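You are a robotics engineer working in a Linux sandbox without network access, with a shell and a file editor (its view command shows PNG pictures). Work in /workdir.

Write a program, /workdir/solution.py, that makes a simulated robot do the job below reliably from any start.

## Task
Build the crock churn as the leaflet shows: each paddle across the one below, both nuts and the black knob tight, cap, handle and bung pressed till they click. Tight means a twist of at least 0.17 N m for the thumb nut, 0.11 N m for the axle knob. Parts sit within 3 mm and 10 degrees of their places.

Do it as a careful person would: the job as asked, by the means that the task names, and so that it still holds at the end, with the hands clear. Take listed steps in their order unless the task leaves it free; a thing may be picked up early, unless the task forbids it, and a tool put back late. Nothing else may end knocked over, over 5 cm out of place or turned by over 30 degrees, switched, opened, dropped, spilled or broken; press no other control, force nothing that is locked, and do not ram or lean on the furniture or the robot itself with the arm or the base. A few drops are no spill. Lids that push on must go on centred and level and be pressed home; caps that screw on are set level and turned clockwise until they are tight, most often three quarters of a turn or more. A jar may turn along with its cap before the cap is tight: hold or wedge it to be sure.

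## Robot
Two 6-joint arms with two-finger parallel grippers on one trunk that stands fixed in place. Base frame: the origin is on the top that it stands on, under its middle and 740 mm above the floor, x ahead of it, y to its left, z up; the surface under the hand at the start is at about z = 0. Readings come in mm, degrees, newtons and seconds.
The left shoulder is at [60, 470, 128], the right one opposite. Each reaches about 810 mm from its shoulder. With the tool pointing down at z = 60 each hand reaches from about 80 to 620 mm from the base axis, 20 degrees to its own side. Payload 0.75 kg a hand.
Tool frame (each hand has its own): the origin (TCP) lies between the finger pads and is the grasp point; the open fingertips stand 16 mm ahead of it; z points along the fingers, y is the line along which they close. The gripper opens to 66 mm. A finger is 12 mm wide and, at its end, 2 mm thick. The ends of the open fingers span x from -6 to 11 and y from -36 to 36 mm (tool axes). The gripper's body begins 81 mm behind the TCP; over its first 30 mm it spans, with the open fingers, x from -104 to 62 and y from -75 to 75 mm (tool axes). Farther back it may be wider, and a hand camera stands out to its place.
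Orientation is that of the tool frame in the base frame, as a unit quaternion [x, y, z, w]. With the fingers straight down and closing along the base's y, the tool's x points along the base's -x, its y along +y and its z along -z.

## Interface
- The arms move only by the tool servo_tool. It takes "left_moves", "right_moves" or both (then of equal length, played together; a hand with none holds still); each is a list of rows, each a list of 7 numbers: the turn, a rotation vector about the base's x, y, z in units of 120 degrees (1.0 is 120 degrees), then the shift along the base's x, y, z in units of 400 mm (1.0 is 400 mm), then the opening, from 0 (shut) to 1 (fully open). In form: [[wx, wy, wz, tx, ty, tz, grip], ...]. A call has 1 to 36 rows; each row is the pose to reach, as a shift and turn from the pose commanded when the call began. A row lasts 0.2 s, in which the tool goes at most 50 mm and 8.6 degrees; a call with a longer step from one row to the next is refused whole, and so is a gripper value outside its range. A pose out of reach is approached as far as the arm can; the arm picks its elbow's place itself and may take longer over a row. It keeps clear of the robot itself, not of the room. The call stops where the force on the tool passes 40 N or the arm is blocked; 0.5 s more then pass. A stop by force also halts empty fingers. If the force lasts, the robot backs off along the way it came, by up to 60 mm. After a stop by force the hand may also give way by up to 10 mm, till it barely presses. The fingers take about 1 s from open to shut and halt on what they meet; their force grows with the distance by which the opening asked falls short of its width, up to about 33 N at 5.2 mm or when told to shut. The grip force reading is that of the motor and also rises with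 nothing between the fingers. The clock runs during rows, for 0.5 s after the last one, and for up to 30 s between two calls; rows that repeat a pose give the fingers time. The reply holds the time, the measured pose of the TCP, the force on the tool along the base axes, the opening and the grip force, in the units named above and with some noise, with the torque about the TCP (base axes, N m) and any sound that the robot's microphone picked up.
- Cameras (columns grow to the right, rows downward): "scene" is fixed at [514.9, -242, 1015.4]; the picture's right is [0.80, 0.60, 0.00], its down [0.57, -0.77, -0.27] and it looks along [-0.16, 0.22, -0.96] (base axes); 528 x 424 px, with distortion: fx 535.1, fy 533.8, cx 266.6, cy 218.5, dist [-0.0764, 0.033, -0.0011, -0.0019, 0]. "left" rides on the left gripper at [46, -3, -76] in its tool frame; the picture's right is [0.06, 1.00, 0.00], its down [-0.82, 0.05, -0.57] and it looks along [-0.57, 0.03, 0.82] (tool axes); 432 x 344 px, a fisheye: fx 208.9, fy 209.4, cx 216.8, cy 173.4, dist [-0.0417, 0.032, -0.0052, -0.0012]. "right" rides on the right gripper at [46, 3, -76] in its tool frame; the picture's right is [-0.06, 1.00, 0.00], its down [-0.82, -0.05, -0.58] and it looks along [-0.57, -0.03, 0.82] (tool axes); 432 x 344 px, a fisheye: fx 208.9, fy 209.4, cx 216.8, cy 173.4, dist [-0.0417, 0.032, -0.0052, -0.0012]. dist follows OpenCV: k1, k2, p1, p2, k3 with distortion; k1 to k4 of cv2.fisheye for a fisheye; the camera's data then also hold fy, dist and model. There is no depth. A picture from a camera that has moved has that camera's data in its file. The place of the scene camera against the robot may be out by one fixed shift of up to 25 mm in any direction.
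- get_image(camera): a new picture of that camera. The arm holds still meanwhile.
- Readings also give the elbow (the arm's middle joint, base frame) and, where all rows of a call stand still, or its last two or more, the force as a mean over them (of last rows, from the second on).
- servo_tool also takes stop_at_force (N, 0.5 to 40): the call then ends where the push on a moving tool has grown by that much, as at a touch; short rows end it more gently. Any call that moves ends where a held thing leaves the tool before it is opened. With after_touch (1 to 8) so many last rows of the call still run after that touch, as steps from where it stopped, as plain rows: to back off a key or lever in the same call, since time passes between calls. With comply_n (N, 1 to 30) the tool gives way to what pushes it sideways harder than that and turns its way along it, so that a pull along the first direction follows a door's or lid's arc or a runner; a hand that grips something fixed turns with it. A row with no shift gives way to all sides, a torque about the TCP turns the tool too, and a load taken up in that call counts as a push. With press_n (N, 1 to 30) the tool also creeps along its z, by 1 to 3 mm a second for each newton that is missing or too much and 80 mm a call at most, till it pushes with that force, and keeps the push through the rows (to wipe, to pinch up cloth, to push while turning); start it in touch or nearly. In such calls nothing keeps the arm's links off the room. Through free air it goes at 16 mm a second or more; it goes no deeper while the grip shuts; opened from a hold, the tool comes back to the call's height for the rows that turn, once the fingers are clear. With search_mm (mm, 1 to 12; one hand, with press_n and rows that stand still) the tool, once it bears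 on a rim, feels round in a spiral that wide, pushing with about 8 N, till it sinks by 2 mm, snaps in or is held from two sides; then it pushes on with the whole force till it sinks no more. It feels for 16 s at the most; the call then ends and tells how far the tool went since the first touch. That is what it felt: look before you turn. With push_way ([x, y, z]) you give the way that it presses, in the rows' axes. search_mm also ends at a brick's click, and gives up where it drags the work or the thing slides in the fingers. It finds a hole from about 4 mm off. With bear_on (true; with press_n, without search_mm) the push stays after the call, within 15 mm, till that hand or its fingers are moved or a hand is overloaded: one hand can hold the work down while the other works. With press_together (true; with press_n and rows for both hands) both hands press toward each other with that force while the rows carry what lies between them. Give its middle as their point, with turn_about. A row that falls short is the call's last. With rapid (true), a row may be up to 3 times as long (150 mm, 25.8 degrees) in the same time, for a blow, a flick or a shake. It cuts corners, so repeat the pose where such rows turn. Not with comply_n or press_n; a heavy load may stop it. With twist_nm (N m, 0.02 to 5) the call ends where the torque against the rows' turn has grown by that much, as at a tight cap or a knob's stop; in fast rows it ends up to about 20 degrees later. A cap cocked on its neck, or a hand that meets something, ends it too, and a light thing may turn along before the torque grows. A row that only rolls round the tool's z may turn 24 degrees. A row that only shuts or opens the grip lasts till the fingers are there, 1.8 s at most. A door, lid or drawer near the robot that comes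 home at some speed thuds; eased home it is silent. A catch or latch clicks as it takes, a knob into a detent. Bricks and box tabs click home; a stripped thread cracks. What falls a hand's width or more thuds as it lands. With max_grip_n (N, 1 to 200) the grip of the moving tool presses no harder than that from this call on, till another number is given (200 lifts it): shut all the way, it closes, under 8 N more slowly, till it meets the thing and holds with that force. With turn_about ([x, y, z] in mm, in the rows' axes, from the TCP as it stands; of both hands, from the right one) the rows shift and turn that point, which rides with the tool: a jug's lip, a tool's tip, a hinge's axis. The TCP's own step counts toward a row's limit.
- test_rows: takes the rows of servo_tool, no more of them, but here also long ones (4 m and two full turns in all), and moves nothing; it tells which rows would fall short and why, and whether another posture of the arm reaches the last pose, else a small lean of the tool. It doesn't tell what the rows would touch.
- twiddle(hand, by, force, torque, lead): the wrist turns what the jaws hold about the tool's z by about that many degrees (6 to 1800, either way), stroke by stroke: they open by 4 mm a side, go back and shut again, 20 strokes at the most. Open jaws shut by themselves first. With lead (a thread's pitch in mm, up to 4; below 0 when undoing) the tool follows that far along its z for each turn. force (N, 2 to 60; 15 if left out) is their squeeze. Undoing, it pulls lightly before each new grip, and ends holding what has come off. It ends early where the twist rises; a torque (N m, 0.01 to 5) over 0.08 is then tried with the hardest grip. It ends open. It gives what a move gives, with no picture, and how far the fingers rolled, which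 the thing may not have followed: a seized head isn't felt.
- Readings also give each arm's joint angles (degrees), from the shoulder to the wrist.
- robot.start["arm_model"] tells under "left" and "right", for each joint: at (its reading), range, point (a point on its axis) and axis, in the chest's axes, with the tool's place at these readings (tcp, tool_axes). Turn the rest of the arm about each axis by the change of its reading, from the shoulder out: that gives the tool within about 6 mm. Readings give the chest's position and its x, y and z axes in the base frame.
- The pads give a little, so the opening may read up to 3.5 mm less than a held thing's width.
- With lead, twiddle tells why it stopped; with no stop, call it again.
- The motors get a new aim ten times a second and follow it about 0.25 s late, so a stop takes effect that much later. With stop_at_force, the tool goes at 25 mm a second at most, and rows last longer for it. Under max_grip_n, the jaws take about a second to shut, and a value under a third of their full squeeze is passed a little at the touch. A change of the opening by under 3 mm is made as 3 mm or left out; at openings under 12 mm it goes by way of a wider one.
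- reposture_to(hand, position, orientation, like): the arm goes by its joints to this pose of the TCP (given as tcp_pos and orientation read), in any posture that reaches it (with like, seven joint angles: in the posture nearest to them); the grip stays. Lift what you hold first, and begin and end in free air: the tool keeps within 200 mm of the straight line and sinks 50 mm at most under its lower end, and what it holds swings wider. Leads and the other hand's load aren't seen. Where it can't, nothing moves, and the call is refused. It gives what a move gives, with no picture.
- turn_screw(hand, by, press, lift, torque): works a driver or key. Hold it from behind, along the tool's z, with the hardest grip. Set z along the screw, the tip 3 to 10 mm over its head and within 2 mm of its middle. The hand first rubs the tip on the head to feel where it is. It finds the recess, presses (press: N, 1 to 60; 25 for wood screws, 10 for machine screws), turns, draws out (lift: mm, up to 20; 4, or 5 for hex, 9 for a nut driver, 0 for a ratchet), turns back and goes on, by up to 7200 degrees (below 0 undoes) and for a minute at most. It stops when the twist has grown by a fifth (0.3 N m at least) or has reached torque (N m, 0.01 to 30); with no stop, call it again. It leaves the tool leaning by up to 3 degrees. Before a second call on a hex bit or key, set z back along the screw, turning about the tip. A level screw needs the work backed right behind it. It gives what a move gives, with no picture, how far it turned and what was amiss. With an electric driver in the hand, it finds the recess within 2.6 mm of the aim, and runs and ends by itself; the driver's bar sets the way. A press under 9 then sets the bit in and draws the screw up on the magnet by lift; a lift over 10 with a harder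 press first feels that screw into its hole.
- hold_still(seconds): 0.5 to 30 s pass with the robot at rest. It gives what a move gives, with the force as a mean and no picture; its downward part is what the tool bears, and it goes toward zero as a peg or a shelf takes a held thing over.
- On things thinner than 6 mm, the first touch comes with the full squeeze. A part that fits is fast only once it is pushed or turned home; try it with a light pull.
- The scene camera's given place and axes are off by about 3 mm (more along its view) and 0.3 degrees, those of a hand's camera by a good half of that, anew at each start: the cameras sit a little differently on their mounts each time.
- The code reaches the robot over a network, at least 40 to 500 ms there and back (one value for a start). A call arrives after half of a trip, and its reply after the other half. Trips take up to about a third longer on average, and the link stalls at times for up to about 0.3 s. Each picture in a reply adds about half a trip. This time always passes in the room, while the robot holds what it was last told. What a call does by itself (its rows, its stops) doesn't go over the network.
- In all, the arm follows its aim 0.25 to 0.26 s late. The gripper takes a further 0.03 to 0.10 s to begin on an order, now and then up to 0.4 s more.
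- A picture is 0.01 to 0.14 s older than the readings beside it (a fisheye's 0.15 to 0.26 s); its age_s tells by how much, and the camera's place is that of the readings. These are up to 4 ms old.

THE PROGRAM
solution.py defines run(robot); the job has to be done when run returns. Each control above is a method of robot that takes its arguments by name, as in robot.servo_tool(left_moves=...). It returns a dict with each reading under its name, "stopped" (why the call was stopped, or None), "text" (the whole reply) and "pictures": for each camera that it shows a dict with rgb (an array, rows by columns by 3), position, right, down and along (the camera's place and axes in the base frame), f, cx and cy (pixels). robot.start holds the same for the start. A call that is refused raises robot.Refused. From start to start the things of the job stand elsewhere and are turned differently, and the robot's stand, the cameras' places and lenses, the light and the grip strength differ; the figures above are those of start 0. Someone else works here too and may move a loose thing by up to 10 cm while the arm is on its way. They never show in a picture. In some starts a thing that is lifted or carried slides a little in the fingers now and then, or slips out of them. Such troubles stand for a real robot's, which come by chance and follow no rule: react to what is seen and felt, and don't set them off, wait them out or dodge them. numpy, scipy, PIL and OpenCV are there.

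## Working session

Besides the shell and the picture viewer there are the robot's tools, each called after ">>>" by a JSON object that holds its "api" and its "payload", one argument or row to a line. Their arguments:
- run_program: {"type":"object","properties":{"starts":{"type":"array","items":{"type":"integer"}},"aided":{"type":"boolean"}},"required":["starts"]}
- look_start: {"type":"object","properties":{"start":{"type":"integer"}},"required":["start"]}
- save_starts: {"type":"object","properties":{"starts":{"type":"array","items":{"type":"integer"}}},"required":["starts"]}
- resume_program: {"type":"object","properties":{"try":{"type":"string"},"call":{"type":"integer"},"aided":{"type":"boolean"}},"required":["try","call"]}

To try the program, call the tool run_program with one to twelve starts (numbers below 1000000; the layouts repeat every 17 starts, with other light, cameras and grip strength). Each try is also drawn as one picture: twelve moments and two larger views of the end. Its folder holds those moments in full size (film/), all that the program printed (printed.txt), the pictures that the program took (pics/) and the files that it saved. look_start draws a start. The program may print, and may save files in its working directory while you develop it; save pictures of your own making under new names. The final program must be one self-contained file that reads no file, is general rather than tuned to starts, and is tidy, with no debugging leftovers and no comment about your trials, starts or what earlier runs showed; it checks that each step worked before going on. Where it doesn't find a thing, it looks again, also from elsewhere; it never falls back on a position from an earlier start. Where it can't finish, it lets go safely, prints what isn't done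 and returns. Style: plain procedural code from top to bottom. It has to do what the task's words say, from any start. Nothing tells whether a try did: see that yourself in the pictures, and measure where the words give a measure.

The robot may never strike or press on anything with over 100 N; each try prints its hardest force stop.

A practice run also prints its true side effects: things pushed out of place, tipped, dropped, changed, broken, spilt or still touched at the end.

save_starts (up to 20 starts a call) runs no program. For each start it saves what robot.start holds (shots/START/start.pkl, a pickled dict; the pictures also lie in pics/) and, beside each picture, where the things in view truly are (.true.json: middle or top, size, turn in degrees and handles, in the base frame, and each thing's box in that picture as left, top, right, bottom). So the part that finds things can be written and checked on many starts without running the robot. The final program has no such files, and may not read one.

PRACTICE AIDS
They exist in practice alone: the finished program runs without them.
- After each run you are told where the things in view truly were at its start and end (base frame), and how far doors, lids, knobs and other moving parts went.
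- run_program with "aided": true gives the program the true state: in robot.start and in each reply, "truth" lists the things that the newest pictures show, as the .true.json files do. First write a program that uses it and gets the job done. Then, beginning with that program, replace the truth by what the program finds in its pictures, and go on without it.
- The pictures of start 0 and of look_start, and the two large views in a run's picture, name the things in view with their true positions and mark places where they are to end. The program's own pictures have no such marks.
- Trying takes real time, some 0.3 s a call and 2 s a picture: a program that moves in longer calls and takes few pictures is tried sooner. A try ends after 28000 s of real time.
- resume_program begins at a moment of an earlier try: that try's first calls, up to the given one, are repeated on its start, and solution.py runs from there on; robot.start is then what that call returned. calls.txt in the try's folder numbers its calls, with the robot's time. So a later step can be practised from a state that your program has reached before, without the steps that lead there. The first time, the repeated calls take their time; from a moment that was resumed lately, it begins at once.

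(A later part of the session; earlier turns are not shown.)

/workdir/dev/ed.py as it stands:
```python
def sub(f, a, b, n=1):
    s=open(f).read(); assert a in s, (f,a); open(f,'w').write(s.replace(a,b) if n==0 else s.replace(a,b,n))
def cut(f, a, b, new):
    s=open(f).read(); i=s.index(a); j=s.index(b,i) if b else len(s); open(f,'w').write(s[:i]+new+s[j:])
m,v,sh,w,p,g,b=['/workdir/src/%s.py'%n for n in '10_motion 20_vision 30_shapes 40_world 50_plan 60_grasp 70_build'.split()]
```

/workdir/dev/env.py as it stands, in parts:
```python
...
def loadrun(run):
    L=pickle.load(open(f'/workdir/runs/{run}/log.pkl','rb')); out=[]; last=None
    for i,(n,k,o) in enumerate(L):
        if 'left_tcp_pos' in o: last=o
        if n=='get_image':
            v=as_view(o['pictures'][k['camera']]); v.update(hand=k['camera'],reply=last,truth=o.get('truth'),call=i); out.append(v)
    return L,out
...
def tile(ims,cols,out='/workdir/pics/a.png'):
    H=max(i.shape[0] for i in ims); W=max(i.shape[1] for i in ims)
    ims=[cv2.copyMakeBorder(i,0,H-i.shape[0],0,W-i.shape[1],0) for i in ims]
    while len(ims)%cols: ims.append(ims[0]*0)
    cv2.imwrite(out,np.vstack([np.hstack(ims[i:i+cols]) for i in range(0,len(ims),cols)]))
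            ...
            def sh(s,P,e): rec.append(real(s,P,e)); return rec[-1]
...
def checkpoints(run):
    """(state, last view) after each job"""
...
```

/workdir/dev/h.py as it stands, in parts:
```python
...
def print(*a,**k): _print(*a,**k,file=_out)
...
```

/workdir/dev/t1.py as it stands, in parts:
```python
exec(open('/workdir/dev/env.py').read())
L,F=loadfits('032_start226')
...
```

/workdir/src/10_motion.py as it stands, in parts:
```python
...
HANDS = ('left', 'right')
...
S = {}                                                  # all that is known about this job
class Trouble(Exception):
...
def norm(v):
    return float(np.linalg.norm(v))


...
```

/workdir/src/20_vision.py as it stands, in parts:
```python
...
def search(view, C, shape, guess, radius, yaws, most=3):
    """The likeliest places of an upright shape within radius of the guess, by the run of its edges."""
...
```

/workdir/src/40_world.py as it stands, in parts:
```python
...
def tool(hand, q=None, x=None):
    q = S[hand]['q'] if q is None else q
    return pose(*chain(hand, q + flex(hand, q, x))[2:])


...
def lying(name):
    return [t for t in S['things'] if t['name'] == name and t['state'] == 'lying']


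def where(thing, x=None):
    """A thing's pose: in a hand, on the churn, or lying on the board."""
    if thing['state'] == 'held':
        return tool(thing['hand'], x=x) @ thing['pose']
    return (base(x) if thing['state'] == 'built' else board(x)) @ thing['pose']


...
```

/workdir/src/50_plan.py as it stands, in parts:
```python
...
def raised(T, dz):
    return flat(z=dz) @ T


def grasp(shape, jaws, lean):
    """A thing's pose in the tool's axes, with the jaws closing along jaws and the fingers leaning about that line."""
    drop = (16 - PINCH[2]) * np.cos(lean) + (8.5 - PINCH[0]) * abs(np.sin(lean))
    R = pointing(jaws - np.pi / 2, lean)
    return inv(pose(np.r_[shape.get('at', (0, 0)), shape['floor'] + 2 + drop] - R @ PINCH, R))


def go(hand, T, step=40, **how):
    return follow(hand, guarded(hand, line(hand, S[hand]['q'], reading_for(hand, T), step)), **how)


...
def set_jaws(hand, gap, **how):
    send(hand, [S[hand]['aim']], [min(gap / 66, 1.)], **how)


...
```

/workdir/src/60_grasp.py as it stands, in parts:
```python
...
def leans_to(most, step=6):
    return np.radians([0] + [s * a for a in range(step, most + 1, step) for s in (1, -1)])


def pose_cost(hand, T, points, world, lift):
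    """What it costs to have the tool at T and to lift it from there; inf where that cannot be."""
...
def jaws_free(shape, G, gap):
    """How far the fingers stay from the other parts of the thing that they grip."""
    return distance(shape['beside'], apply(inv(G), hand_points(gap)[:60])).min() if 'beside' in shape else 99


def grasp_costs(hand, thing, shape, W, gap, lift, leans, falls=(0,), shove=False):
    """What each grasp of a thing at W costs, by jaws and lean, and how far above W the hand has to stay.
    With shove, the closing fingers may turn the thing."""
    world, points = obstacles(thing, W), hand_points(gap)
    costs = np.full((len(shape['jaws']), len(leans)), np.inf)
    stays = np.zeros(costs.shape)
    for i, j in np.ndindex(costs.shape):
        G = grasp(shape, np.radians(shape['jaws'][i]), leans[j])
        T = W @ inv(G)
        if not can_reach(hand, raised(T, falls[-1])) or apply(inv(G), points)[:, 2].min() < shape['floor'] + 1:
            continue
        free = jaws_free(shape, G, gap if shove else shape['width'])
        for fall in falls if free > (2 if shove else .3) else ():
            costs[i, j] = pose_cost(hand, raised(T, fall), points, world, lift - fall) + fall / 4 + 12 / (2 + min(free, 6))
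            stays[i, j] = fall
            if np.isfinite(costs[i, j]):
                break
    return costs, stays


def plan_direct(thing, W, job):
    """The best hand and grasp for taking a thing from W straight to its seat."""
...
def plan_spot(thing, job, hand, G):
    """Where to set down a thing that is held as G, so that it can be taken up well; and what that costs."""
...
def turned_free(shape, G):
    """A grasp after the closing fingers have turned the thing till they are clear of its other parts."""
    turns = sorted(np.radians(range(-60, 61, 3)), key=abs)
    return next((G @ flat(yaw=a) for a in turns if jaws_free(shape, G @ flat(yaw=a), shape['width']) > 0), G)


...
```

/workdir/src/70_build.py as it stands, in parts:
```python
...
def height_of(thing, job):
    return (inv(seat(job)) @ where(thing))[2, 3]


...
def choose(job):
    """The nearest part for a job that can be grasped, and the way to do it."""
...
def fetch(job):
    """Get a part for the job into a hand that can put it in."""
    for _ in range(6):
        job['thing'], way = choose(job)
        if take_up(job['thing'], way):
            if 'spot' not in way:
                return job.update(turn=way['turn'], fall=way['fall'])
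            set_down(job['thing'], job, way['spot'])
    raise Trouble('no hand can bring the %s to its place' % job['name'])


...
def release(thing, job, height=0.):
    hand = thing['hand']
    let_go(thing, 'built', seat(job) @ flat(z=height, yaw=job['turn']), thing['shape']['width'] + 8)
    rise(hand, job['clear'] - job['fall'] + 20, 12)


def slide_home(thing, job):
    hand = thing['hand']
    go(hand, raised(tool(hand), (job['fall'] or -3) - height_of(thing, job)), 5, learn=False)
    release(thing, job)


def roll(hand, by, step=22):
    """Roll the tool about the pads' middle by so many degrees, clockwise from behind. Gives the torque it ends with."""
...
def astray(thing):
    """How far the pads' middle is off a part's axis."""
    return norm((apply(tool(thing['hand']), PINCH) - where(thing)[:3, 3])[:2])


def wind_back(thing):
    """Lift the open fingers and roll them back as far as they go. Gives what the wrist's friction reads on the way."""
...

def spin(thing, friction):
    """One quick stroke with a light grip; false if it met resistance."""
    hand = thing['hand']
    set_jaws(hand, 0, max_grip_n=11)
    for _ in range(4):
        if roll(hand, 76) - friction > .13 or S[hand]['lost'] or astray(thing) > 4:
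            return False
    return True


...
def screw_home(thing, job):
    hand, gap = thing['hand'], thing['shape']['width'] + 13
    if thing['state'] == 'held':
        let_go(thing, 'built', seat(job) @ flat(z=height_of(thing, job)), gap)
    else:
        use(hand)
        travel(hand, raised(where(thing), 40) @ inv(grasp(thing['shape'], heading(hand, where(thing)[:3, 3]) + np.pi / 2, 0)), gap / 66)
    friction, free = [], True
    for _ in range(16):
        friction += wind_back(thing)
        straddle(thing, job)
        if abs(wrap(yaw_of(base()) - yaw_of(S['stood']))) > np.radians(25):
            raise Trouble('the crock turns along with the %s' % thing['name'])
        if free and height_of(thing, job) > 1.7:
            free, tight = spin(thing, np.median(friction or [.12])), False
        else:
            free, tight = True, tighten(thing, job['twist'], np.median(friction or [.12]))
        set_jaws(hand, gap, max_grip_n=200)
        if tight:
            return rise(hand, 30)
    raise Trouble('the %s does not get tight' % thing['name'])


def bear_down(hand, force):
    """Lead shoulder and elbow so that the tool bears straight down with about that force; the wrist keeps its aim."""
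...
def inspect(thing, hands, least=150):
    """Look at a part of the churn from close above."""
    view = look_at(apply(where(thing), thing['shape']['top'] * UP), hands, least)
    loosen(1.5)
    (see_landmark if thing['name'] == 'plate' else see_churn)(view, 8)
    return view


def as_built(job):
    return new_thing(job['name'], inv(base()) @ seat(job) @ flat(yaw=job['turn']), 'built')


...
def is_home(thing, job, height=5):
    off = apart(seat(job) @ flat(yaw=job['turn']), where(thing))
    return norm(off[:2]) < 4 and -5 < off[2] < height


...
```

```bash
cd /workdir; cat runs/032_start228/printed.txt | tail -30 | cut -c1-400; cat > /tmp/a.py <<'E'
exec(open('/workdir/dev/env.py').read())
L,V=loadrun('032_start228')
vs=[v for v in V if 178<v['call']<260]
print([(v['call'],v['hand']) for v in vs])
ims=[]
for v in vs:
    if v['call'] in (183,191,202,205,212,214) or v['hand']=='scene':
        im=v['rgb'][...,::-1].copy(); 
        if v['hand']=='scene': im=cv2.resize(im[150:280,180:343],(648,516),interpolation=cv2.INTER_CUBIC)
        cv2.putText(im,str(v['call']),(3,14),0,.5,(0,255,255),1); ims.append(cv2.resize(im,(648,516),interpolation=cv2.INTER_CUBIC))
tile(ims[:9],3)
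E
python /tmp/a.py
```

```text
[(180, 'right'), (183, 'right'), (191, 'right'), (193, 'right'), (196, 'right'), (200, 'right'), (202, 'right'), (205, 'right'), (212, 'right'), (214, 'right'), (216, 'right'), (218, 'right'), (220, 'right'), (222, 'right'), (224, 'right'), (226, 'right'), (228, 'right'), (233, 'scene')]
```

View /workdir/pics/a.png

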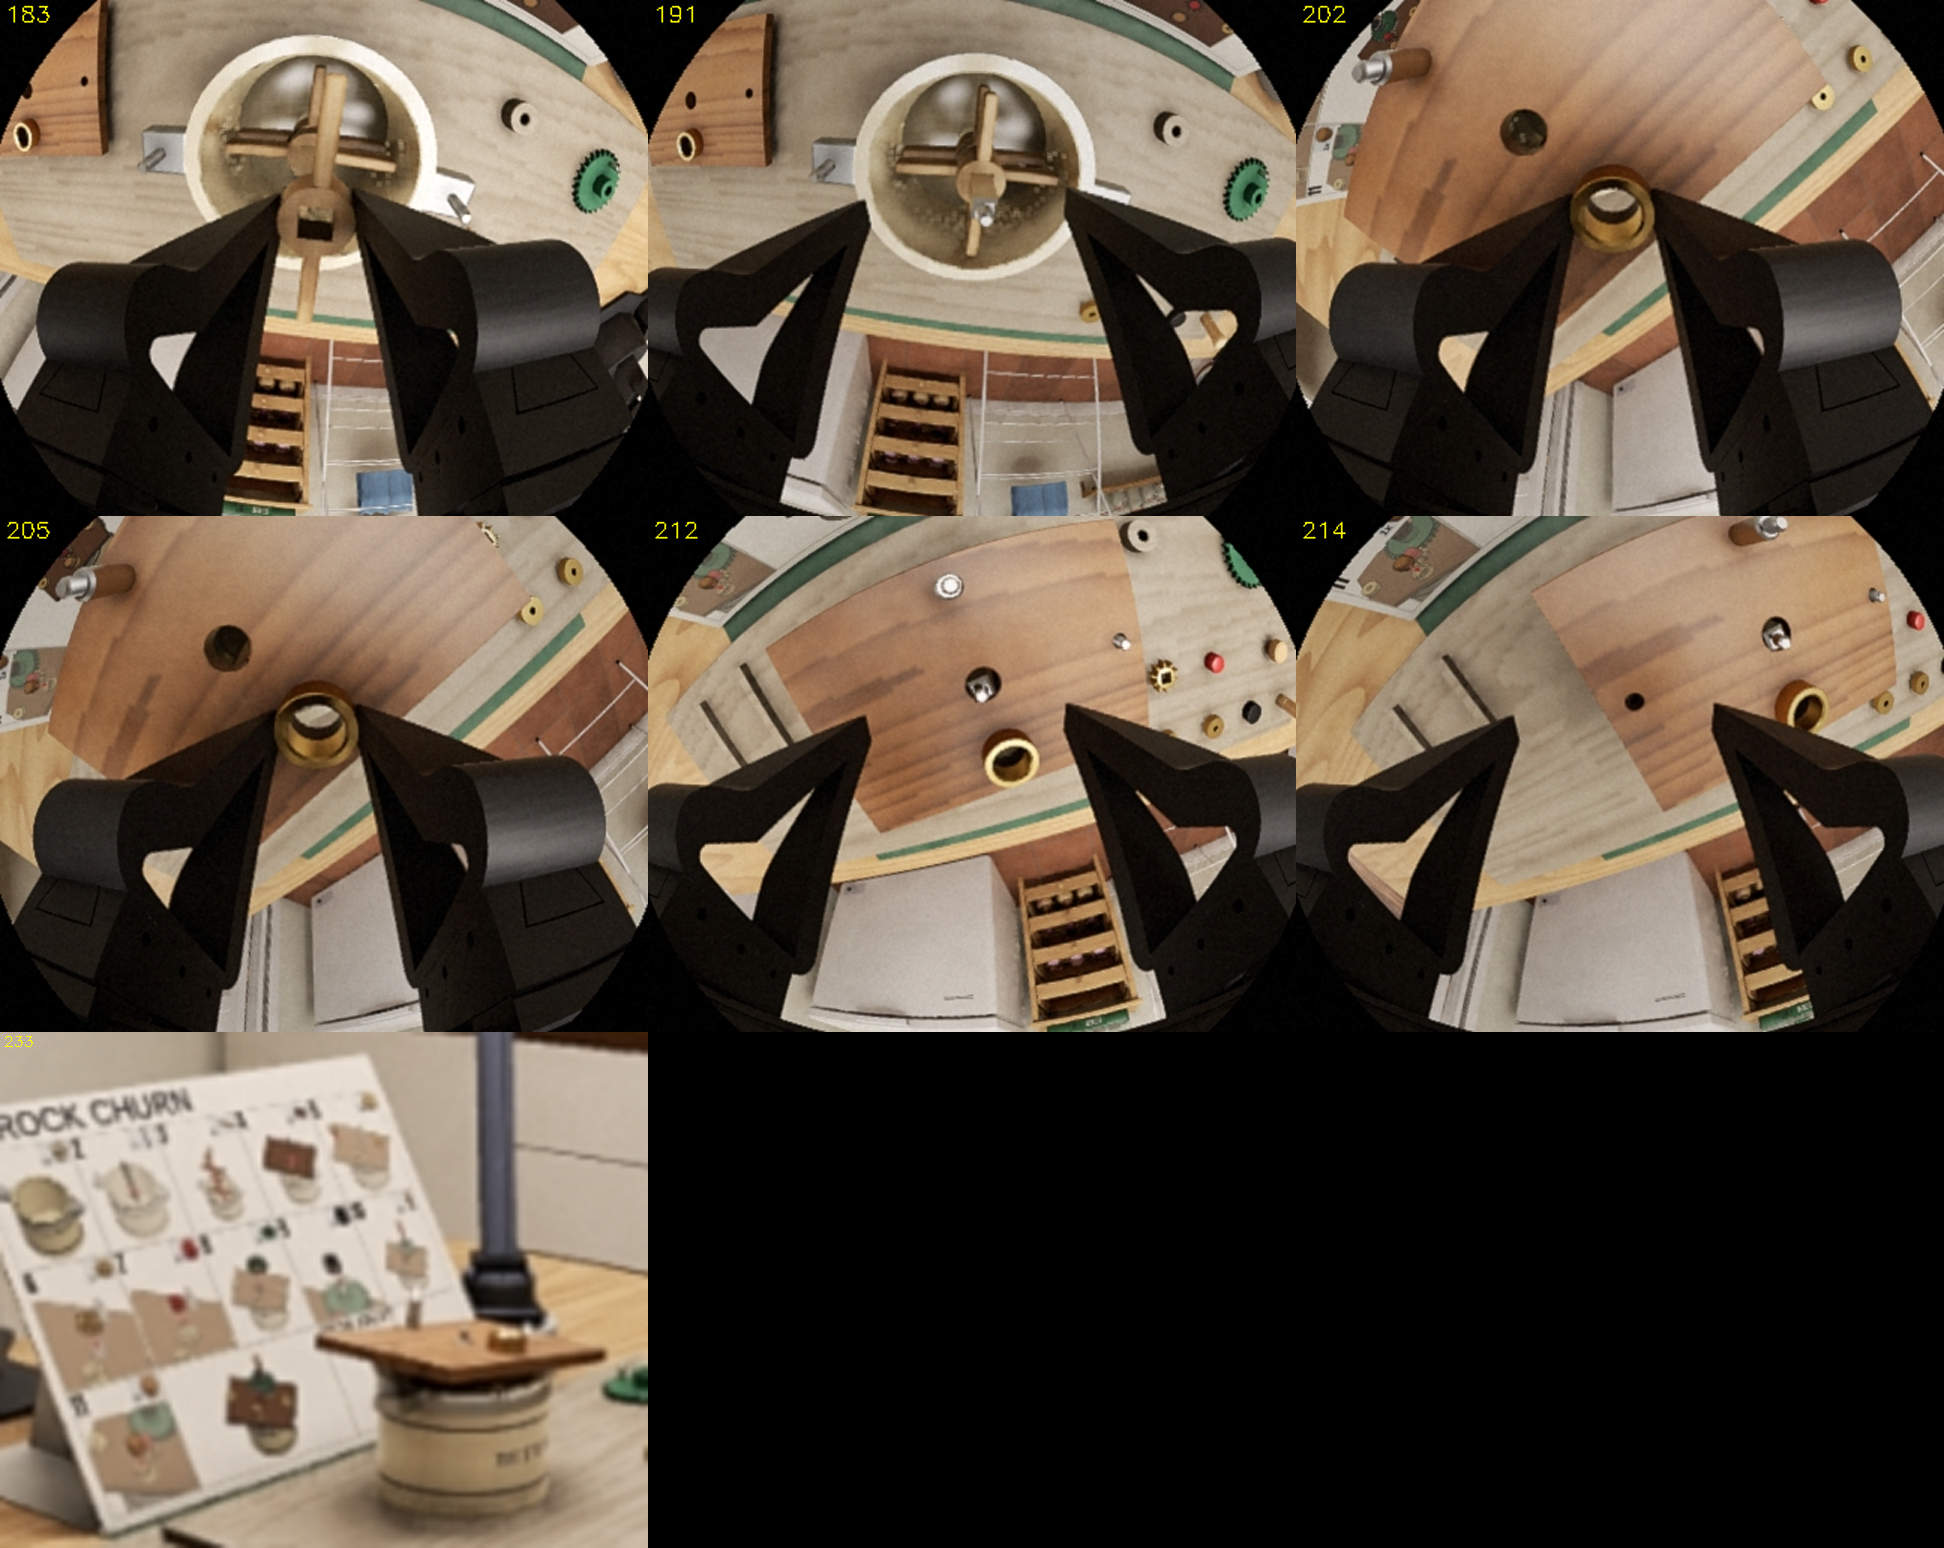

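```bash
cd /workdir; cat > dev/homes.py <<'E'
import sys,glob,re,numpy as np,collections
np.set_printoptions(suppress=True,precision=1,linewidth=200)
Z=dict(shaft=8,plate=84.5,pinion=95,wheel=94.5); R=collections.defaultdict(list)
for d in sorted(sum([glob.glob('/workdir/runs/%s_start*'%r) for r in sys.argv[1:]],[])):
    job=''; ls=open(d+'/trace.txt').read().split('\n'); T=[]
    for i,l in enumerate(ls):
        if l.startswith('-----'): job=l.split()[2]; T=[]; h=None
        m=re.search(r'touch \w+ .* -> ([-\d.]+)',l)
        if m: T.append(float(m[1]))
        m=re.search(r'go \w+ miss \[ *(\S+) +(\S+) +([-\d.]+) *\] F \[.*, (\S+)\] \[(\S+) (\S+) (\S+) \| tilt (\S+) (\S+)',l)
        if m and job in Z and 'set_jaws' in ls[i+1] and T: h=(round(float(m[7])-Z[job],1),float(m[4]))
        if ' check ' in l and job in Z:
            s=[x for x in ls[i-4:i] if 'see_built '+job in x]
            R[job].append('%s touches %s end %s check %s'%(d[-12:],T[-5:],h,s[-1].split(job)[1] if s else ''))
for k in R:
    print(k); print('\n'.join(R[k]))
E
python dev/homes.py 032 030 | cut -c1-170
```

```text
shaft
030_start200 touches [8.7] end (0.7, 3.7) check  0.68 [-0.1 -0.0 7.8 | tilt 0.1 0.2 yaw -175.8]
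030_start207 touches [9.5] end (-0.8, -2.3) check  0.71 [-0.1 -0.1 8.8 | tilt -0.1 0.1 yaw -175.2]
030_start208 touches [7.8] end (0.4, 2.9) check  0.73 [0.5 -0.5 8.5 | tilt -0.5 0.0 yaw -175.1]
030_start212 touches [8.1] end (-0.3, 5.1) check  0.73 [0.0 0.2 8.3 | tilt -0.1 -0.2 yaw -175.1]
030_start213 touches [8.3] end (-1.3, 2.2) check  0.74 [0.2 -0.4 8.1 | tilt 0.1 -0.0 yaw -176.4]
030_start215 touches [8.3] end (0.3, 5.4) check  0.72 [0.2 -0.3 7.7 | tilt -0.2 -0.1 yaw -177.4]
030_start216 touches [8.0] end (-0.1, -1.3) check  0.66 [0.3 -1.6 6.2 | tilt -1.6 0.2 yaw -176.2]
030_start217 touches [9.0] end (1.1, 3.1) check  0.71 [0.3 -0.6 6.9 | tilt -0.2 0.0 yaw -179.5]
030_start218 touches [10.1] end (-0.4, 1.6) check  0.72 [0.1 -0.6 9.1 | tilt -0.2 0.2 yaw -176.0]
030_start219 touches [13.4, 13.4, 13.1, 7.9] end (0.4, 0.4) check  0.68 [-0.1 -0.4 8.4 | tilt 0.1 0.0 yaw -178.1]
030_start220 touches [7.6] end (-0.4, 6.9) check  0.76 [-0.1 -0.7 7.5 | tilt -0.2 0.1 yaw -178.6]
030_start221 touches [6.7] end (-0.8, -0.5) check  0.72 [0.0 -0.3 7.0 | tilt 0.1 -0.1 yaw 1.1]
032_start222 touches [6.4] end (-0.9, 4.6) check  0.76 [0.6 -0.5 8.6 | tilt -0.4 0.0 yaw -177.2]
032_start223 touches [8.1] end (-0.7, 2.4) check  0.70 [0.8 -0.1 8.1 | tilt -0.5 -0.3 yaw -176.3]
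032_start224 touches [9.3] end (2.1, 5.9) check  0.57 [0.7 -0.9 7.1 | tilt -0.4 0.2 yaw 90.5]
032_start225 touches [6.5] end (0.3, 5.5) check  0.74 [0.2 -0.1 7.1 | tilt 0.0 -0.4 yaw 177.6]
032_start226 touches [5.0] end (-0.9, 7.6) check  0.63 [0.5 -0.2 7.4 | tilt -0.2 -0.2 yaw -177.5]
032_start227 touches [10.6] end (0.6, 2.5) check  0.74 [0.1 -0.2 8.3 | tilt -0.3 -0.0 yaw -178.4]
032_start228 touches [9.3] end (-0.1, -3.9) check  0.73 [0.4 -0.5 7.5 | tilt -0.3 0.1 yaw -176.7]
032_start229 touches [7.2] end (0.4, 0.7) check  0.75 [0.6 -0.9 7.4 | tilt -0.5 -0.1 yaw -85.4]
032_start230 touches [8.0] end (0.6, 3.7) check  0.72 [0.1 -0.0 8.2 | tilt -0.1 -0.1 yaw -176.9]
032_start232 touches [7.7] end (-0.4, 2.0) check  0.72 [-0.0 -0.1 8.5 | tilt -0.2 -0.1 yaw -85.2]
032_start233 touches [10.5] end (0.3, 3.1) check  0.68 [0.6 -0.4 7.6 | tilt -0.3 -0.4 yaw -86.5]
032_start234 touches [8.0] end (0.1, 0.8) check  0.78 [0.3 -0.9 7.7 | tilt 0.2 0.0 yaw -177.6]
plate
030_start200 touches [13.9] end (-0.6, 2.7) check 
030_start207 touches [19.3, 19.3, 19.2, 18.9, 12.7] end (0.2, -1.1) check 
030_start208 touches [15.6] end (4.1, 1.0) check 
030_start212 touches [13.2] end (0.9, 0.9) check 
030_start213 touches [15.3] end (1.6, 8.0) check 
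030_start215 touches [13.1] end (-0.3, 5.0) check 
030_start216 touches [12.7] end (1.2, -3.3) check 
030_start218 touches [16.0] end (0.8, -1.2) check 
030_start219 touches [16.1] end (-0.1, 1.2) check 
030_start220 touches [11.8] end (0.8, 3.2) check 
030_start221 touches [14.7] end (0.5, 3.9) check 
032_start222 touches [13.8] end (1.0, 5.2) check  0.75 [-0.7 -1.1 84.9 | tilt -0.1 -0.4 yaw -0.1]
032_start223 touches [15.9] end (0.0, -1.7) check  0.72 [-0.3 0.0 84.5 | tilt -0.2 -0.5 yaw -0.1]
032_start225 touches [14.6] end (1.0, 2.2) check  0.78 [0.6 -0.8 84.9 | tilt -0.2 -0.4 yaw 0.1]
032_start226 touches [12.8] end (0.8, 0.3) check  0.74 [1.0 -0.9 84.6 | tilt -0.2 -0.5 yaw -0.3]
032_start227 touches [16.4] end (-0.7, 1.0) check  0.81 [0.4 0.2 84.9 | tilt -0.1 -0.3 yaw 0.0]
032_start228 touches [15.8] end (7.7, 5.3) check  0.50 [1.0 1.6 87.2 | tilt 3.1 0.5 yaw -1.7]
032_start229 touches [16.7] end (0.5, -3.1) check  0.76 [-0.6 0.8 84.4 | tilt 0.3 -0.7 yaw -0.3]
032_start230 touches [14.2] end (1.1, 6.2) check  0.73 [-0.2 -0.8 85.6 | tilt -0.1 -0.4 yaw -0.1]
032_start232 touches [14.5] end (-0.3, 5.3) check  0.77 [0.5 0.2 84.8 | tilt -0.0 -0.3 yaw -0.1]
032_start233 touches [14.0] end (0.7, 6.9) check  0.72 [0.0 0.4 84.8 | tilt -0.2 -0.7 yaw -0.1]
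032_start234 touches [14.7] end (-0.3, 2.6) check  0.75 [1.1 -1.5 84.6 | tilt -0.1 -0.4 yaw -0.1]
pinion
030_start207 touches [4.5] end (-2.0, -1.3) check  0.86 [-1.5 0.5 92.3 | tilt -0.4 -0.3 yaw -174.5]
030_start208 touches [3.2] end (-2.1, -2.3) check  0.84 [0.0 2.3 92.5 | tilt 0.4 0.7 yaw 180.0]
030_start212 touches [2.8] end (-1.9, 0.0) check  0.85 [-0.5 2.3 93.1 | tilt -0.1 0.7 yaw -178.0]
030_start213 touches [3.4] end (-1.7, 6.9) check  0.86 [-0.7 -0.9 93.2 | tilt -0.2 -0.5 yaw -177.9]
030_start215 touches [1.3] end (-1.8, -0.8) check  0.84 [1.3 1.4 93.1 | tilt 0.5 0.8 yaw -179.5]
030_start216 touches [3.9] end (-0.9, 0.3) check  0.86 [-0.9 -2.4 94.1 | tilt 0.1 -0.8 yaw -173.0]
030_start218 touches [1.8] end (-1.6, 3.5) check  0.86 [-0.2 -3.1 94.1 | tilt -0.0 -1.0 yaw -178.3]
030_start219 touches [2.0] end (-1.6, -0.5) check  0.87 [-1.2 -1.6 93.3 | tilt -0.4 -0.6 yaw -178.6]
030_start220 touches [2.9] end (-1.8, 6.4) check  0.79 [0.3 -1.6 93.7 | tilt -0.1 -0.5 yaw 1.2]
030_start221 touches [5.0] end (-0.7, 6.8) check  0.77 [-0.7 -0.1 93.6 | tilt -0.4 0.2 yaw 7.6]
032_start222 touches [3.2] end (-2.0, 1.0) check  0.82 [-0.6 0.4 92.0 | tilt 0.0 0.4 yaw -179.2]
032_start223 touches [2.7] end (-1.2, 2.3) check  0.80 [1.3 0.2 93.7 | tilt 0.2 0.1 yaw -178.5]
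032_start225 touches [3.3] end (-1.9, 2.2) check  0.85 [-1.0 2.1 93.0 | tilt -0.2 0.5 yaw 178.1]
032_start226 touches [1.2] end (-1.5, 6.2) check  0.86 [-1.3 1.9 92.4 | tilt -0.7 0.7 yaw -180.0]
032_start227 touches [3.7] end (-1.5, -1.1) check  0.87 [-0.0 -0.4 92.3 | tilt -0.4 -0.4 yaw 178.4]
032_start229 touches [1.6] end (-1.5, 3.3) check  0.87 [0.3 -0.5 93.0 | tilt 0.1 -0.8 yaw -176.1]
032_start230 touches [1.6] end (-1.4, 3.3) check  0.87 [-0.2 1.3 92.5 | tilt 0.6 -0.0 yaw -178.9]
032_start232 touches [2.7] end (-1.7, 3.1) check  0.84 [-1.8 1.6 92.0 | tilt -0.6 0.4 yaw -176.0]
032_start233 touches [2.4] end (-0.3, 4.0) check  0.74 [-0.6 0.5 93.4 | tilt -0.3 0.3 yaw 5.9]
032_start234 touches [4.5] end (-1.9, 2.0) check  0.85 [-1.1 -0.3 92.5 | tilt -0.5 0.3 yaw -0.1]
wheel
030_start207 touches [14.4] end (1.6, 4.9) check  0.81 [0.1 45.4 94.9 | tilt 0.6 0.3 yaw 0.1]
030_start208 touches [23.8, 14.1] end (0.4, 8.6) check  0.74 [-0.2 45.3 94.4 | tilt 0.7 0.1 yaw -0.7]
030_start212 touches [14.3] end (1.5, 4.3) check  0.77 [0.4 45.4 94.9 | tilt 0.8 0.3 yaw 0.3]
030_start213 touches [14.5] end (1.2, -1.0) check  0.71 [0.1 45.3 94.7 | tilt 0.3 -0.1 yaw 0.3]
030_start215 touches [12.4] end (1.0, 4.2) check  0.70 [-0.1 46.1 95.2 | tilt 0.7 0.6 yaw -0.6]
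030_start216 touches [12.8] end (1.2, 7.8) check  0.75 [-0.2 45.4 94.9 | tilt 0.6 0.2 yaw -0.1]
030_start218 touches [11.3] end (1.4, 3.3) check  0.72 [0.4 45.6 95.1 | tilt 0.8 0.5 yaw -0.8]
030_start219 touches [14.4] end (1.3, 2.0) check  0.73 [-0.0 45.3 95.0 | tilt -0.2 0.1 yaw -0.7]
030_start220 touches [14.1] end (1.3, 3.3) check  0.70 [0.1 45.2 94.6 | tilt 0.1 0.1 yaw 0.1]
030_start221 touches [15.9] end (0.5, 1.7) check  0.71 [0.1 46.1 94.7 | tilt 0.5 0.2 yaw 0.0]
032_start222 touches [11.9] end (0.8, 1.8) check  0.77 [0.0 45.2 94.4 | tilt -0.3 0.2 yaw 0.2]
032_start223 touches [14.4] end (1.3, 4.2) check  0.67 [0.1 45.5 95.5 | tilt 0.7 0.4 yaw -1.4]
032_start225 touches [15.4] end (0.7, 0.3) check  0.76 [0.0 45.4 94.8 | tilt 0.7 0.3 yaw -1.0]
032_start226 touches [14.3] end (0.5, 2.9) check  0.76 [-0.2 45.4 94.8 | tilt -0.4 0.1 yaw -0.2]
032_start227 touches [13.8] end (1.7, 0.6) check  0.79 [0.1 45.4 94.9 | tilt 0.5 0.1 yaw 0.9]
032_start229 touches [13.8] end (0.9, -0.4) check  0.66 [-0.0 45.4 95.0 | tilt 0.0 -0.1 yaw -0.3]
032_start230 touches [13.6] end (1.1, 2.6) check  0.73 [0.1 45.3 94.9 | tilt 0.3 0.3 yaw -0.6]
032_start232 touches [13.8] end (1.0, 2.1) check  0.77 [0.2 46.1 95.0 | tilt 0.6 0.2 yaw 0.9]
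032_start233 touches [12.5] end (1.4, 0.0) check  0.66 [-0.0 45.5 95.2 | tilt 0.2 0.6 yaw -0.6]
032_start234 touches [12.7] end (1.1, 2.1) check  0.73 [0.3 45.3 94.9 | tilt 0.8 0.2 yaw 0.6]
```

```bash
cd /workdir; ./show 032_start226 1396 1470 200 | head -40; echo; ./show 030_start212 1500 1530 200 | tail -14; echo; ./show 032_start233 655 700 200; echo;  ./show 032_start223 1060 1100 200
```

```text
1396.1 #670 travel right miss [-0.7 -0.3  3.8]
1396.1 #671 see_landmark 0.78 [322.9 -62.  134.3  11.1]
1396.1 #671 see_built cap 0.73 [-1.2 -0.1 110.7 | tilt -1.0 1.6 yaw -0.2]
1396.1 #671 check cap None TRUTH 
----- 10 wheel
1396.1 #671 plan_way wheel left cost 63 relay gap 66
1403.5 #673 travel right miss [-7.1  2.4  5.3]
1409.4 #675 travel left miss [ 1.   3.6 -4.1]
1409.4 #676 see_lying wheel True 0.69 [274.9 33.5 0.0 | tilt 0.0 0.0 yaw 1.1]
1414.6 #678 dip h 17.0 at 15.3 err -0.19 -0.24 -> tool [269.7 36.8 41.4 | tilt -1.7 1.2 yaw -21.2] Fz -1 
1414.6 #678 settle askew [ 0.2 -0.3 -0. ]
1414.6 #679 see_lying wheel True 0.71 [275.0 33.8 0.0 | tilt 0.0 0.0 yaw 1.1]
1414.6 #679 settle askew [ 0.1 -0.3  0. ]
1417.8 #680 dip h 0.0 at -1.2 err -0.77 -0.38 -> tool [272.3 35.1 24.8 | tilt 0.4 -0.3 yaw -21.4] Fz 0 
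1419.5 #681 set_jaws 0.0 -> 32.9 
TROUBLE the fingers missed the wheel @ 1419.5 #681 put_in/fetch/take_up []
Trouble with the wheel: the fingers missed the wheel.
1421.3 #682 set_jaws 32.9 -> 33.2 
1424.1 #683 go left miss [-2.5 -1.   2.1] F [-0.7, 4.8, -2.3]  
1430.0 #685 travel left miss [-1.3 -0.7  3.1]
1430.0 #686 see_landmark 0.90 [321.6 -62.3 134.6  11.4]
1434.2 #687 travel right miss [ 2.  -2.1 -7.8]
1437.3 #689 travel right miss [ 1.   1.1 -1.6]
1440.9 #691 travel right miss [ 1.1 -2.5  4.9]
1444.1 #693 travel right miss [-0.3 -0.8 -4.6]
1447.7 #695 travel right miss [-2.2 -0.8 -6.1]
1454.4 #698 travel right miss [-1.5  0.1  6.8]
1459.5 #700 travel left miss [-0.1 -2.9 -2.3]
1463.5 #702 travel left miss [-2.5 -2.2  2.9]
1466.9 #704 travel left miss [-2.1  1.3  0.3]
1466.9 #705 survey cpu 116 wheel 0.74 [273, 30, 0, 11] knob 0.77 [276, -140, 0, -180] handle 0.74 [336, -139, 0, -180] bung 0.56 [305, -70, 0, -180]
1466.9 #705 recover lying finished False
1466.9 #705 plan_way wheel left cost 63 relay gap 66

----- 10 wheel
1502.8 #739 plan_way wheel left cost 64 relay gap 66
1510.3 #741 travel right miss [-3.2  0.9  4.8]
1516.1 #743 travel left miss [ 0.1  0.4 -1.9]
1516.1 #744 see_lying wheel True 0.73 [274.1 30.8 0.0 | tilt 0.0 0.0 yaw 2.2]
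1521.5 #746 dip h 17.0 at 18.2 err -0.07 -1.06 -> tool [268.6 35.0 44.3 | tilt -2.3 2.1 yaw -20.2] Fz 0 
1521.5 #746 settle askew [-0.1  0.1  0. ]
1521.5 #747 see_lying wheel True 0.71 [274.3 30.9 0.0 | tilt 0.0 0.0 yaw 2.2]
1521.5 #747 settle askew [-0.2  0.1  0. ]
1524.9 #748 dip h 0.0 at -0.8 err 0.21 0.51 -> tool [272.1 31.0 25.2 | tilt 0.2 -0.0 yaw -20.5] Fz -0 
1526.8 #749 set_jaws 0.0 -> 33.0 
TROUBLE the fingers missed the wheel @ 1526.8 #749 put_in/fetch/take_up []
Trouble with the wheel: the fingers missed the wheel.
1528.7 #750 set_jaws 33.0 -> 33.3 

 655.0 #388 roll by 11 roll -144.1 Tz 0.53 gap 23.1 gf 31.1 tool [-68.6 1.4 116.0 | tilt 0.0 -0.3 yaw -125.4] 
 656.4 #389 set_jaws 37.5 -> 37.0 
 658.7 #390 go right miss [ 0.7 -1.   1.2] F [0.5, 1.2, -1.3]  
 662.6 #391 travel right miss [ 0.   0.9 -0.7]
 662.6 #392 see_landmark 0.80 [320.4 -62.2 135.1   6.5]
 662.6 #392 see_built nut 0.77 [-70.5 0.6 97.2 | tilt -0.8 -0.1 yaw -0.0]
 662.6 #392 check nut None TRUTH 
----- 7 nut
 665.5 #393 travel right miss [ 0.9 -0.9  0.6]
 665.5 #394 see_landmark 0.80 [321.9 -62.4 135.    6.4]
 665.5 #394 find_stud [0.18 0.29]
 665.5 #394 plan_way nut left cost 33 
 671.1 #396 travel right miss [-3.5  1.5  4.1]
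 675.5 #398 travel left miss [-0.3 -0.1 -3.6]
 675.5 #399 see_lying nut True 0.85 [212.2 -138.7 0.0 | tilt 0.0 0.0 yaw 179.9]
 679.3 #401 dip h 15.0 at 14.4 err -0.09 0.43 -> tool [205.7 -137.8 32.5 | tilt -2.2 0.1 yaw -15.2] Fz 0 
 679.3 #401 settle askew [ 0.1 -0.2 -0. ]
 679.3 #402 see_lying nut True 0.75 [212.8 -138.1 0.0 | tilt 0.0 0.0 yaw 179.9]
 679.3 #402 settle askew [-0.1 -0.4  0. ]
 681.7 #403 dip h 0.0 at -1.2 err -0.24 -0.19 -> tool [210.5 -137.3 16.8 | tilt 0.4 0.1 yaw -14.9] Fz 0 
 682.8 #404 set_jaws 0.0 -> 22.3 
 685.0 #405 go left miss [-1.5  0.   2.6] F [2.4, -1.5, -0.8] [211.1 -138.0 33.8 | tilt 0.8 0.0 yaw 179.3] 
 685.0 #406 see_held nut 0.54 [-1.07  0.17 14.63] rot [-17.4   0.4 164.6] gap 22.3
TROUBLE the nut sits askew in the fingers @ 685.0 #406 put_in/engage/make_sure_it_fits []
Trouble with the nut: the nut sits askew in the fingers.
 687.5 #407 travel left miss [-0.9  1.1 -1.6]
 687.5 #408 see_held nut 0.53 [-1.45  0.12 14.33] rot [-19.7   0.1 164.8] gap 22.3
 689.6 #409 go left miss [ 0.1 -0.3  1.5] F [-1.2, 3.1, 2.2] [213.5 -132.3 5.5 | tilt 0.2 -0.1 yaw -180.0] 
 691.6 #410 go left miss [ 1.3 -0.5  5.7] F [-4.5, 4.7, 13.1] [214.7 -132.6 2.8 | tilt -0.2 0.2 yaw 179.9] 
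 692.5 #411 set_jaws 38.5 -> 37.4 
 694.7 #412 go left miss [-2.  -4.7 -3.4] F [2.8, -5.6, -1.5]  
 695.5 #413 set_jaws 38.2 -> 38.2 
 697.9 #414 go left miss [ 0.9 -0.4 -1.8] F [-3.7, 3.9, -4.2]  
 697.9 #414 recover lying finished False

1065.0 #591 travel left miss [-1.8 -0.5  2.3]
1071.7 #593 travel right miss [ -1.1  -0.3 -10. ]
1071.7 #594 see_lying cap True 0.68 [197.2 77.8 0.0 | tilt 0.0 0.0 yaw 169.9]
1075.9 #596 dip h 17.0 at 20.3 err 1.37 0.00 -> tool [200.2 74.1 38.4 | tilt 1.7 -1.7 yaw 124.9] Fz 0 
1075.9 #596 settle askew [ 0.2  0.5 -0. ]
1075.9 #597 see_lying cap True 0.62 [196.9 78.0 0.0 | tilt 0.0 0.0 yaw 169.9]
1075.9 #597 settle askew [0.2 0.4 0. ]
1078.8 #598 dip h 0.0 at 1.9 err 0.25 -0.11 -> tool [198.2 75.9 19.9 | tilt 0.5 -0.2 yaw 124.8] Fz 0 
1080.3 #599 dip h 0.0 at -2.1 err -0.81 0.05 -> tool [198.5 75.7 16.0 | tilt 0.4 -0.2 yaw 124.8] Fz -1 
1081.6 #600 set_jaws 0.0 -> 16.7 
1083.9 #601 go right miss [ 0.4 -0.7  0.1] F [-0.2, -0.3, -2.3] [197.0 77.7 32.2 | tilt 0.3 -0.3 yaw 170.0] 
1083.9 #602 see_held cap 0.61 [ 1.24 -0.04 17.52] rot [ -2.9  -0.8 -45.1] gap 16.7
1087.8 #603 travel right miss [ 1.4 -0.2 -0.2]
1087.8 #604 see_held cap 0.51 [ 1.09 -0.01 17.62] rot [ -3.6  -0.7 -45.2] gap 16.7
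1087.8 #604 see_landmark 0.71 [325.9 -66.7 130.3   8.4]
1087.8 #604 see_built shaft 0.52 [0.0 -0.5 8.0 | tilt 0.1 0.6 yaw 1.9]
1092.5 #606 dip h 8.0 at 7.1 err 0.57 -0.30 -> [-0.2 1.2 123.1 | tilt -0.3 1.2 yaw 151.7] Fz -2 
1092.5 #606 settle askew [0.4 0.  0. ]
1092.5 #607 see_held cap 0.42 [ 1.09 -0.01 17.62] rot [ -3.6  -0.7 -45.2] gap 16.7
TROUBLE the cap cannot be made out in the fingers @ 1092.5 #607 put_in/engage/sight/mind_held []
Trouble with the cap: the cap cannot be made out in the fingers.
1094.9 #608 go right miss [ 1.  -2.2  2.3] F [7.5, 11.2, 3.1] [0.8 -1.2 138.2 | tilt -0.5 1.8 yaw 151.8] 
```

```bash
cd /workdir; cat > /tmp/a.py <<'E'
exec(open('/workdir/dev/env.py').read())
for name,v in checkpoints('032_start226'):
    if name=='cap': break
job=S['todo'][0]; t=lying('wheel')[0]; sh=t['shape']; leans=leans_to(54,3)
for hand in HANDS:
    c=grasp_costs(hand,t,sh,where(t),66,45,leans,shove=True)[0]
    for i,j in enumerate(sh['jaws']):
        k=c[i].argmin(); G=grasp(sh,np.radians(j),leans[k])
        print(hand,j,'%.1f lean %.0f free %.1f'%(c[i,k],np.degrees(leans[k]),jaws_free(sh,G,sh['width'])), plan_spot(t,job,hand,turned_free(sh,G))[0] if np.isfinite(c[i,k]) else '')
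print(plan_direct(t,where(t),job)['cost'])
E
python /tmp/a.py; grep -h -A14 -- "----- 10 wheel" runs/03[02]*/trace.txt | grep "plan_way\|set_jaws 0.0\|see_held" | cut -c1-110 | head -60
```

```text
1527.2 #763 plan_way wheel left cost 72 relay gap 66
1549.5 #773 set_jaws 0.0 -> 20.0 
1551.9 #775 see_held wheel 0.67 [ 2.02  0.43 25.69] rot [ 0.   1.3 -7.6] gap 20.0
1555.4 #777 see_held wheel 0.64 [ 1.93  0.35 26.  ] rot [-0.   1.  -7.6] gap 20.0
1107.6 #639 plan_way wheel left cost 62 relay gap 66
1128.4 #649 set_jaws 0.0 -> 19.9 
1130.7 #651 see_held wheel 0.68 [ 1.23  0.09 25.59] rot [ -0.4   0.6 -34.4] gap 19.9
1134.3 #653 see_held wheel 0.72 [ 1.35 -0.12 25.39] rot [ -0.2  -0.2 -34.4] gap 19.9
1502.8 #739 plan_way wheel left cost 64 relay gap 66
1526.8 #749 set_jaws 0.0 -> 33.0 
1335.7 #680 plan_way wheel left cost 65 relay gap 66
1359.5 #690 set_jaws 0.0 -> 19.8 
1362.1 #692 see_held wheel 0.64 [ 1.76 -0.11 25.05] rot [  0.7  -1.  -10.4] gap 19.8
1366.0 #694 see_held wheel 0.61 [ 1.64  0.06 25.41] rot [  0.4  -0.  -10.1] gap 19.8
1175.0 #671 plan_way wheel left cost 64 relay gap 66
1196.4 #681 set_jaws 0.0 -> 21.0 
1198.8 #683 see_held wheel 0.64 [ 2.19  0.15 25.25] rot [ -0.9   0.2 -10.5] gap 21.0
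1201.3 #685 see_held wheel 0.62 [ 2.05  0.19 25.48] rot [ -1.2   0.3 -10.5] gap 21.0
1156.8 #720 plan_way wheel left cost 64 relay gap 66
1175.4 #730 set_jaws 0.0 -> 20.0 
1177.6 #732 see_held wheel 0.68 [ 1.84  0.26 25.55] rot [ -0.8   1.  -10.3] gap 20.0
1180.7 #734 see_held wheel 0.68 [ 1.71  0.1  25.77] rot [ -1.   -0.1 -10.4] gap 20.0
 996.3 #634 plan_way wheel left cost 62 relay gap 66
1014.9 #644 set_jaws 0.0 -> 20.2 
1016.9 #646 see_held wheel 0.62 [ 0.42 -0.05 26.15] rot [ -0.3  -0.2 -34.2] gap 20.2
1019.5 #648 see_held wheel 0.60 [ 0.97  0.04 25.31] rot [  0.3   0.3 -34.1] gap 20.2
1117.9 #623 plan_way wheel left cost 61 relay gap 66
1138.4 #633 set_jaws 0.0 -> 20.2 
1140.6 #635 see_held wheel 0.59 [ 3.31  0.25 28.54] rot [ -0.1   0.5 -10.3] gap 19.9
1143.7 #637 see_held wheel 0.57 [ 3.38  0.3  28.38] rot [ -0.1   0.5 -10.2] gap 19.9
1125.8 #649 plan_way wheel left cost 63 relay gap 66
1146.4 #659 set_jaws 0.0 -> 19.9 
1148.8 #661 see_held wheel 0.71 [ 0.81  0.07 24.55] rot [-0.4  0.1 -7.5] gap 19.9
1152.1 #663 see_held wheel 0.62 [ 1.06  0.01 24.17] rot [ 0.3  0.2 -7.2] gap 19.9
1162.4 #573 plan_way wheel left cost 34 
1179.8 #581 set_jaws 0.0 -> 19.9 
1182.4 #583 see_held wheel 0.54 [ 2.69 -0.01 25.33] rot [ 0.4 -0.  66.7] gap 19.9
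1187.6 #585 see_held wheel 0.61 [ 2.54 -0.06 25.56] rot [ 0.3 -0.3 66.8] gap 19.9
1277.0 #703 plan_way wheel left cost 67 relay gap 66
1298.7 #713 set_jaws 0.0 -> 20.1 
1301.1 #715 see_held wheel 0.70 [ 2.99  0.23 24.3 ] rot [-0.4  0.5 -7.8] gap 20.1
1304.6 #717 see_held wheel 0.65 [ 2.92  0.25 24.41] rot [-0.  1. -8.] gap 20.1
1171.8 #651 plan_way wheel left cost 63 relay gap 66
1192.7 #661 set_jaws 0.0 -> 20.1 
1194.9 #663 see_held wheel 0.67 [ 1.91 -0.04 25.7 ] rot [  0.1   0.1 -34.2] gap 20.1
1197.9 #665 see_held wheel 0.59 [ 1.98 -0.25 25.52] rot [  0.2  -0.3 -34.1] gap 20.1
1188.2 #616 plan_way wheel left cost 62 relay gap 66
1210.7 #626 set_jaws 0.0 -> 20.1 
1213.0 #628 see_held wheel 0.62 [ 4.98  0.36 28.4 ] rot [  1.1   0.5 -10.3] gap 20.1
1216.6 #630 see_held wheel 0.61 [ 5.11  0.43 28.2 ] rot [  1.5   0.8 -10.4] gap 20.1
1396.1 #671 plan_way wheel left cost 63 relay gap 66
1419.5 #681 set_jaws 0.0 -> 32.9 
1110.2 #688 plan_way wheel left cost 64 relay gap 66
1130.0 #698 set_jaws 0.0 -> 20.5 
1132.0 #700 see_held wheel 0.71 [ 3.56  0.17 28.12] rot [  0.6   0.4 -10.8] gap 20.1
1135.3 #702 see_held wheel 0.67 [ 3.69  0.07 27.9 ] rot [  0.5   0.2 -10.9] gap 20.1
1224.7 #677 plan_way wheel left cost 66 relay gap 66
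1245.4 #687 set_jaws 0.0 -> 20.0 
1247.5 #689 see_held wheel 0.63 [ 1.42 -0.12 25.82] rot [ 0.1 -0.7 -7.3] gap 20.0
1250.8 #691 see_held wheel 0.53 [ 1.63 -0.06 25.6 ] rot [ 0.4 -0.2 -7.1] gap 20.0Traceback (most recent call last):
  File "/tmp/a.py", line 9, in <module>
    print(hand,j,'%.1f lean %.0f free %.1f'%(c[i,k],np.degrees(leans[k]),jaws_free(sh,G,sh['width'])), plan_spot(t,job,hand,turned_free(sh,G))[0] if np.isfinite(c[i,k]) else '')
                                                                                                       ~~~~~~~~~^^^^^^^^^^^^^^^^^^^^^^^^^^^^^^
  File "/workdir/src/60_grasp.py", line 89, in plan_spot
    for p in free_spots(thing, job, hand):
             ~~~~~~~~~~^^^^^^^^^^^^^^^^^^
  File "/workdir/src/60_grasp.py", line 79, in free_spots
    for k in np.argsort(np.maximum(arm_length(job, grid), 500) + np.maximum(far, 540) - np.minimum(free, 40)):
                                   ~~~~~~~~~~^^^^^^^^^^^
  File "/workdir/src/60_grasp.py", line 71, in arm_length
    return np.min([np.linalg.norm(P - S[h]['shoulder'], axis=-1) + 999 * np.isinf(job['costs'][h][0].min()) for h in HANDS], 0)
                                                                                  ~~~~~~~~~~~~^^^
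KeyError: 'left'
```

```bash
cd /workdir; sed -i 's/^for hand in HANDS:/print(plan_direct(t,where(t),job)["cost"])\nfor hand in HANDS:/' /tmp/a.py; python /tmp/a.py
```

```text
inf
left 22.5 30.3 lean 0 free 6.8 51.61871624484172
left 67.5 32.9 lean 0 free -2.0 49.5132184325014
left 112.5 25.1 lean 0 free -2.0 46.843671252448104
left 157.5 32.3 lean 9 free 8.3 49.24439320579785
left 202.5 28.5 lean 9 free 8.3 48.47258508101386
left 247.5 16.7 lean 0 free -2.0 46.23729846812799
left 292.5 18.8 lean 0 free -2.0 46.5923201894727
left 337.5 23.2 lean 0 free 6.8 47.183096634920986
right 22.5 43.7 lean 18 free 4.6 50.24311868602388
right 67.5 40.8 lean 21 free -2.2 50.763477456048456
right 112.5 inf lean 0 free -2.0 
right 157.5 inf lean 0 free 6.6 
right 202.5 inf lean 0 free 6.6 
right 247.5 51.4 lean -18 free -2.1 51.28693268112375
right 292.5 inf lean 0 free -2.0 
right 337.5 inf lean 0 free 6.8 
inf
```

```bash
cd /workdir; cp -r src dev/src_old7; cat > /tmp/e.py <<'E'
exec(open('/workdir/dev/ed.py').read())
r='/workdir/src/80_run.py'
sub(g,"""        free = jaws_free(shape, G, gap if shove else shape['width'])
        for fall in falls if free > (2 if shove else .3) else ():
            costs[i, j] = pose_cost(hand, raised(T, fall), points, world, lift - fall) + fall / 4 + 12 / (2 + min(free, 6))
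""","""        shut = jaws_free(shape, G, shape['width'])
        free = jaws_free(shape, G, gap) if shove else shut
        for fall in falls if free > (2 if shove else .3) else ():
            costs[i, j] = pose_cost(hand, raised(T, fall), points, world, lift - fall) + fall / 4 + 12 / (2 + min(free, 6)) + 10 * (shut < 0)
""")
sub(b,"""    go(hand, raised(tool(hand), (job['fall'] or -3) - height_of(thing, job)), 5, learn=False)
    release(thing, job)
""","""    go(hand, raised(tool(hand), (job['fall'] or -3) - height_of(thing, job)), 5, learn=False)
    if job['on'] == 'crock' and height_of(thing, job) > 6:
        raise Trouble('the %s sticks on its way down' % thing['name'])
    release(thing, job)
""")
sub(b,"""        job['thing'], way = choose(job)
""","""        job['thing'], way = choose(job)
        if job['name'] == 'plate' and 'spot' not in way:
            inspect(as_built(job), [way['hand']])
""")
sub(b,"""    return norm(off[:2]) < 4 and -5 < off[2] < height
""","""    return norm(off[:2]) < 4 and -5 < off[2] < height and norm(off[3:5]) * thing['shape']['size'] < 4
""")
sub(b,'''def spin(thing, friction):
    """One quick stroke with a light grip; false if it met resistance."""
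    hand = thing['hand']
    set_jaws(hand, 0, max_grip_n=11)
    for _ in range(4):
        if roll(hand, 76) - friction > .13 or S[hand]['lost'] or astray(thing) > 4:
            return False
    return True
''','''def spin(thing, friction, caught):
    """One quick stroke with a light grip, bearing down till the thread has caught; false if it met resistance."""
    hand = thing['hand']
    set_jaws(hand, 0, max_grip_n=11)
    if not caught:
        bear_down(hand, 3.5)
    for _ in range(4):
        if roll(hand, 76) - friction > .13 or S[hand]['lost'] or astray(thing) > 4:
            return False
    return True
''')
sub(b,"""    for _ in range(16):
        friction += wind_back(thing)""","""    for stroke_count in range(16):
        friction += wind_back(thing)""")
sub(b,"spin(thing, np.median(friction or [.12])), False","spin(thing, np.median(friction or [.12]), stroke_count > 0), False")
E
python /tmp/e.py; sed -n '/^def recover/,/^def put_in/p' src/80_run.py | head -5
```

```text
def recover(job, todo, doubt_arms):
    """After trouble, find out where the part has got to: onto its seat, or somewhere on the board."""
    thing, hand = job['thing'], job['thing'].get('hand')
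    was_held = thing['state'] == 'held' and grips_it(hand)
    if was_held and thing['name'] == 'shaft':
```

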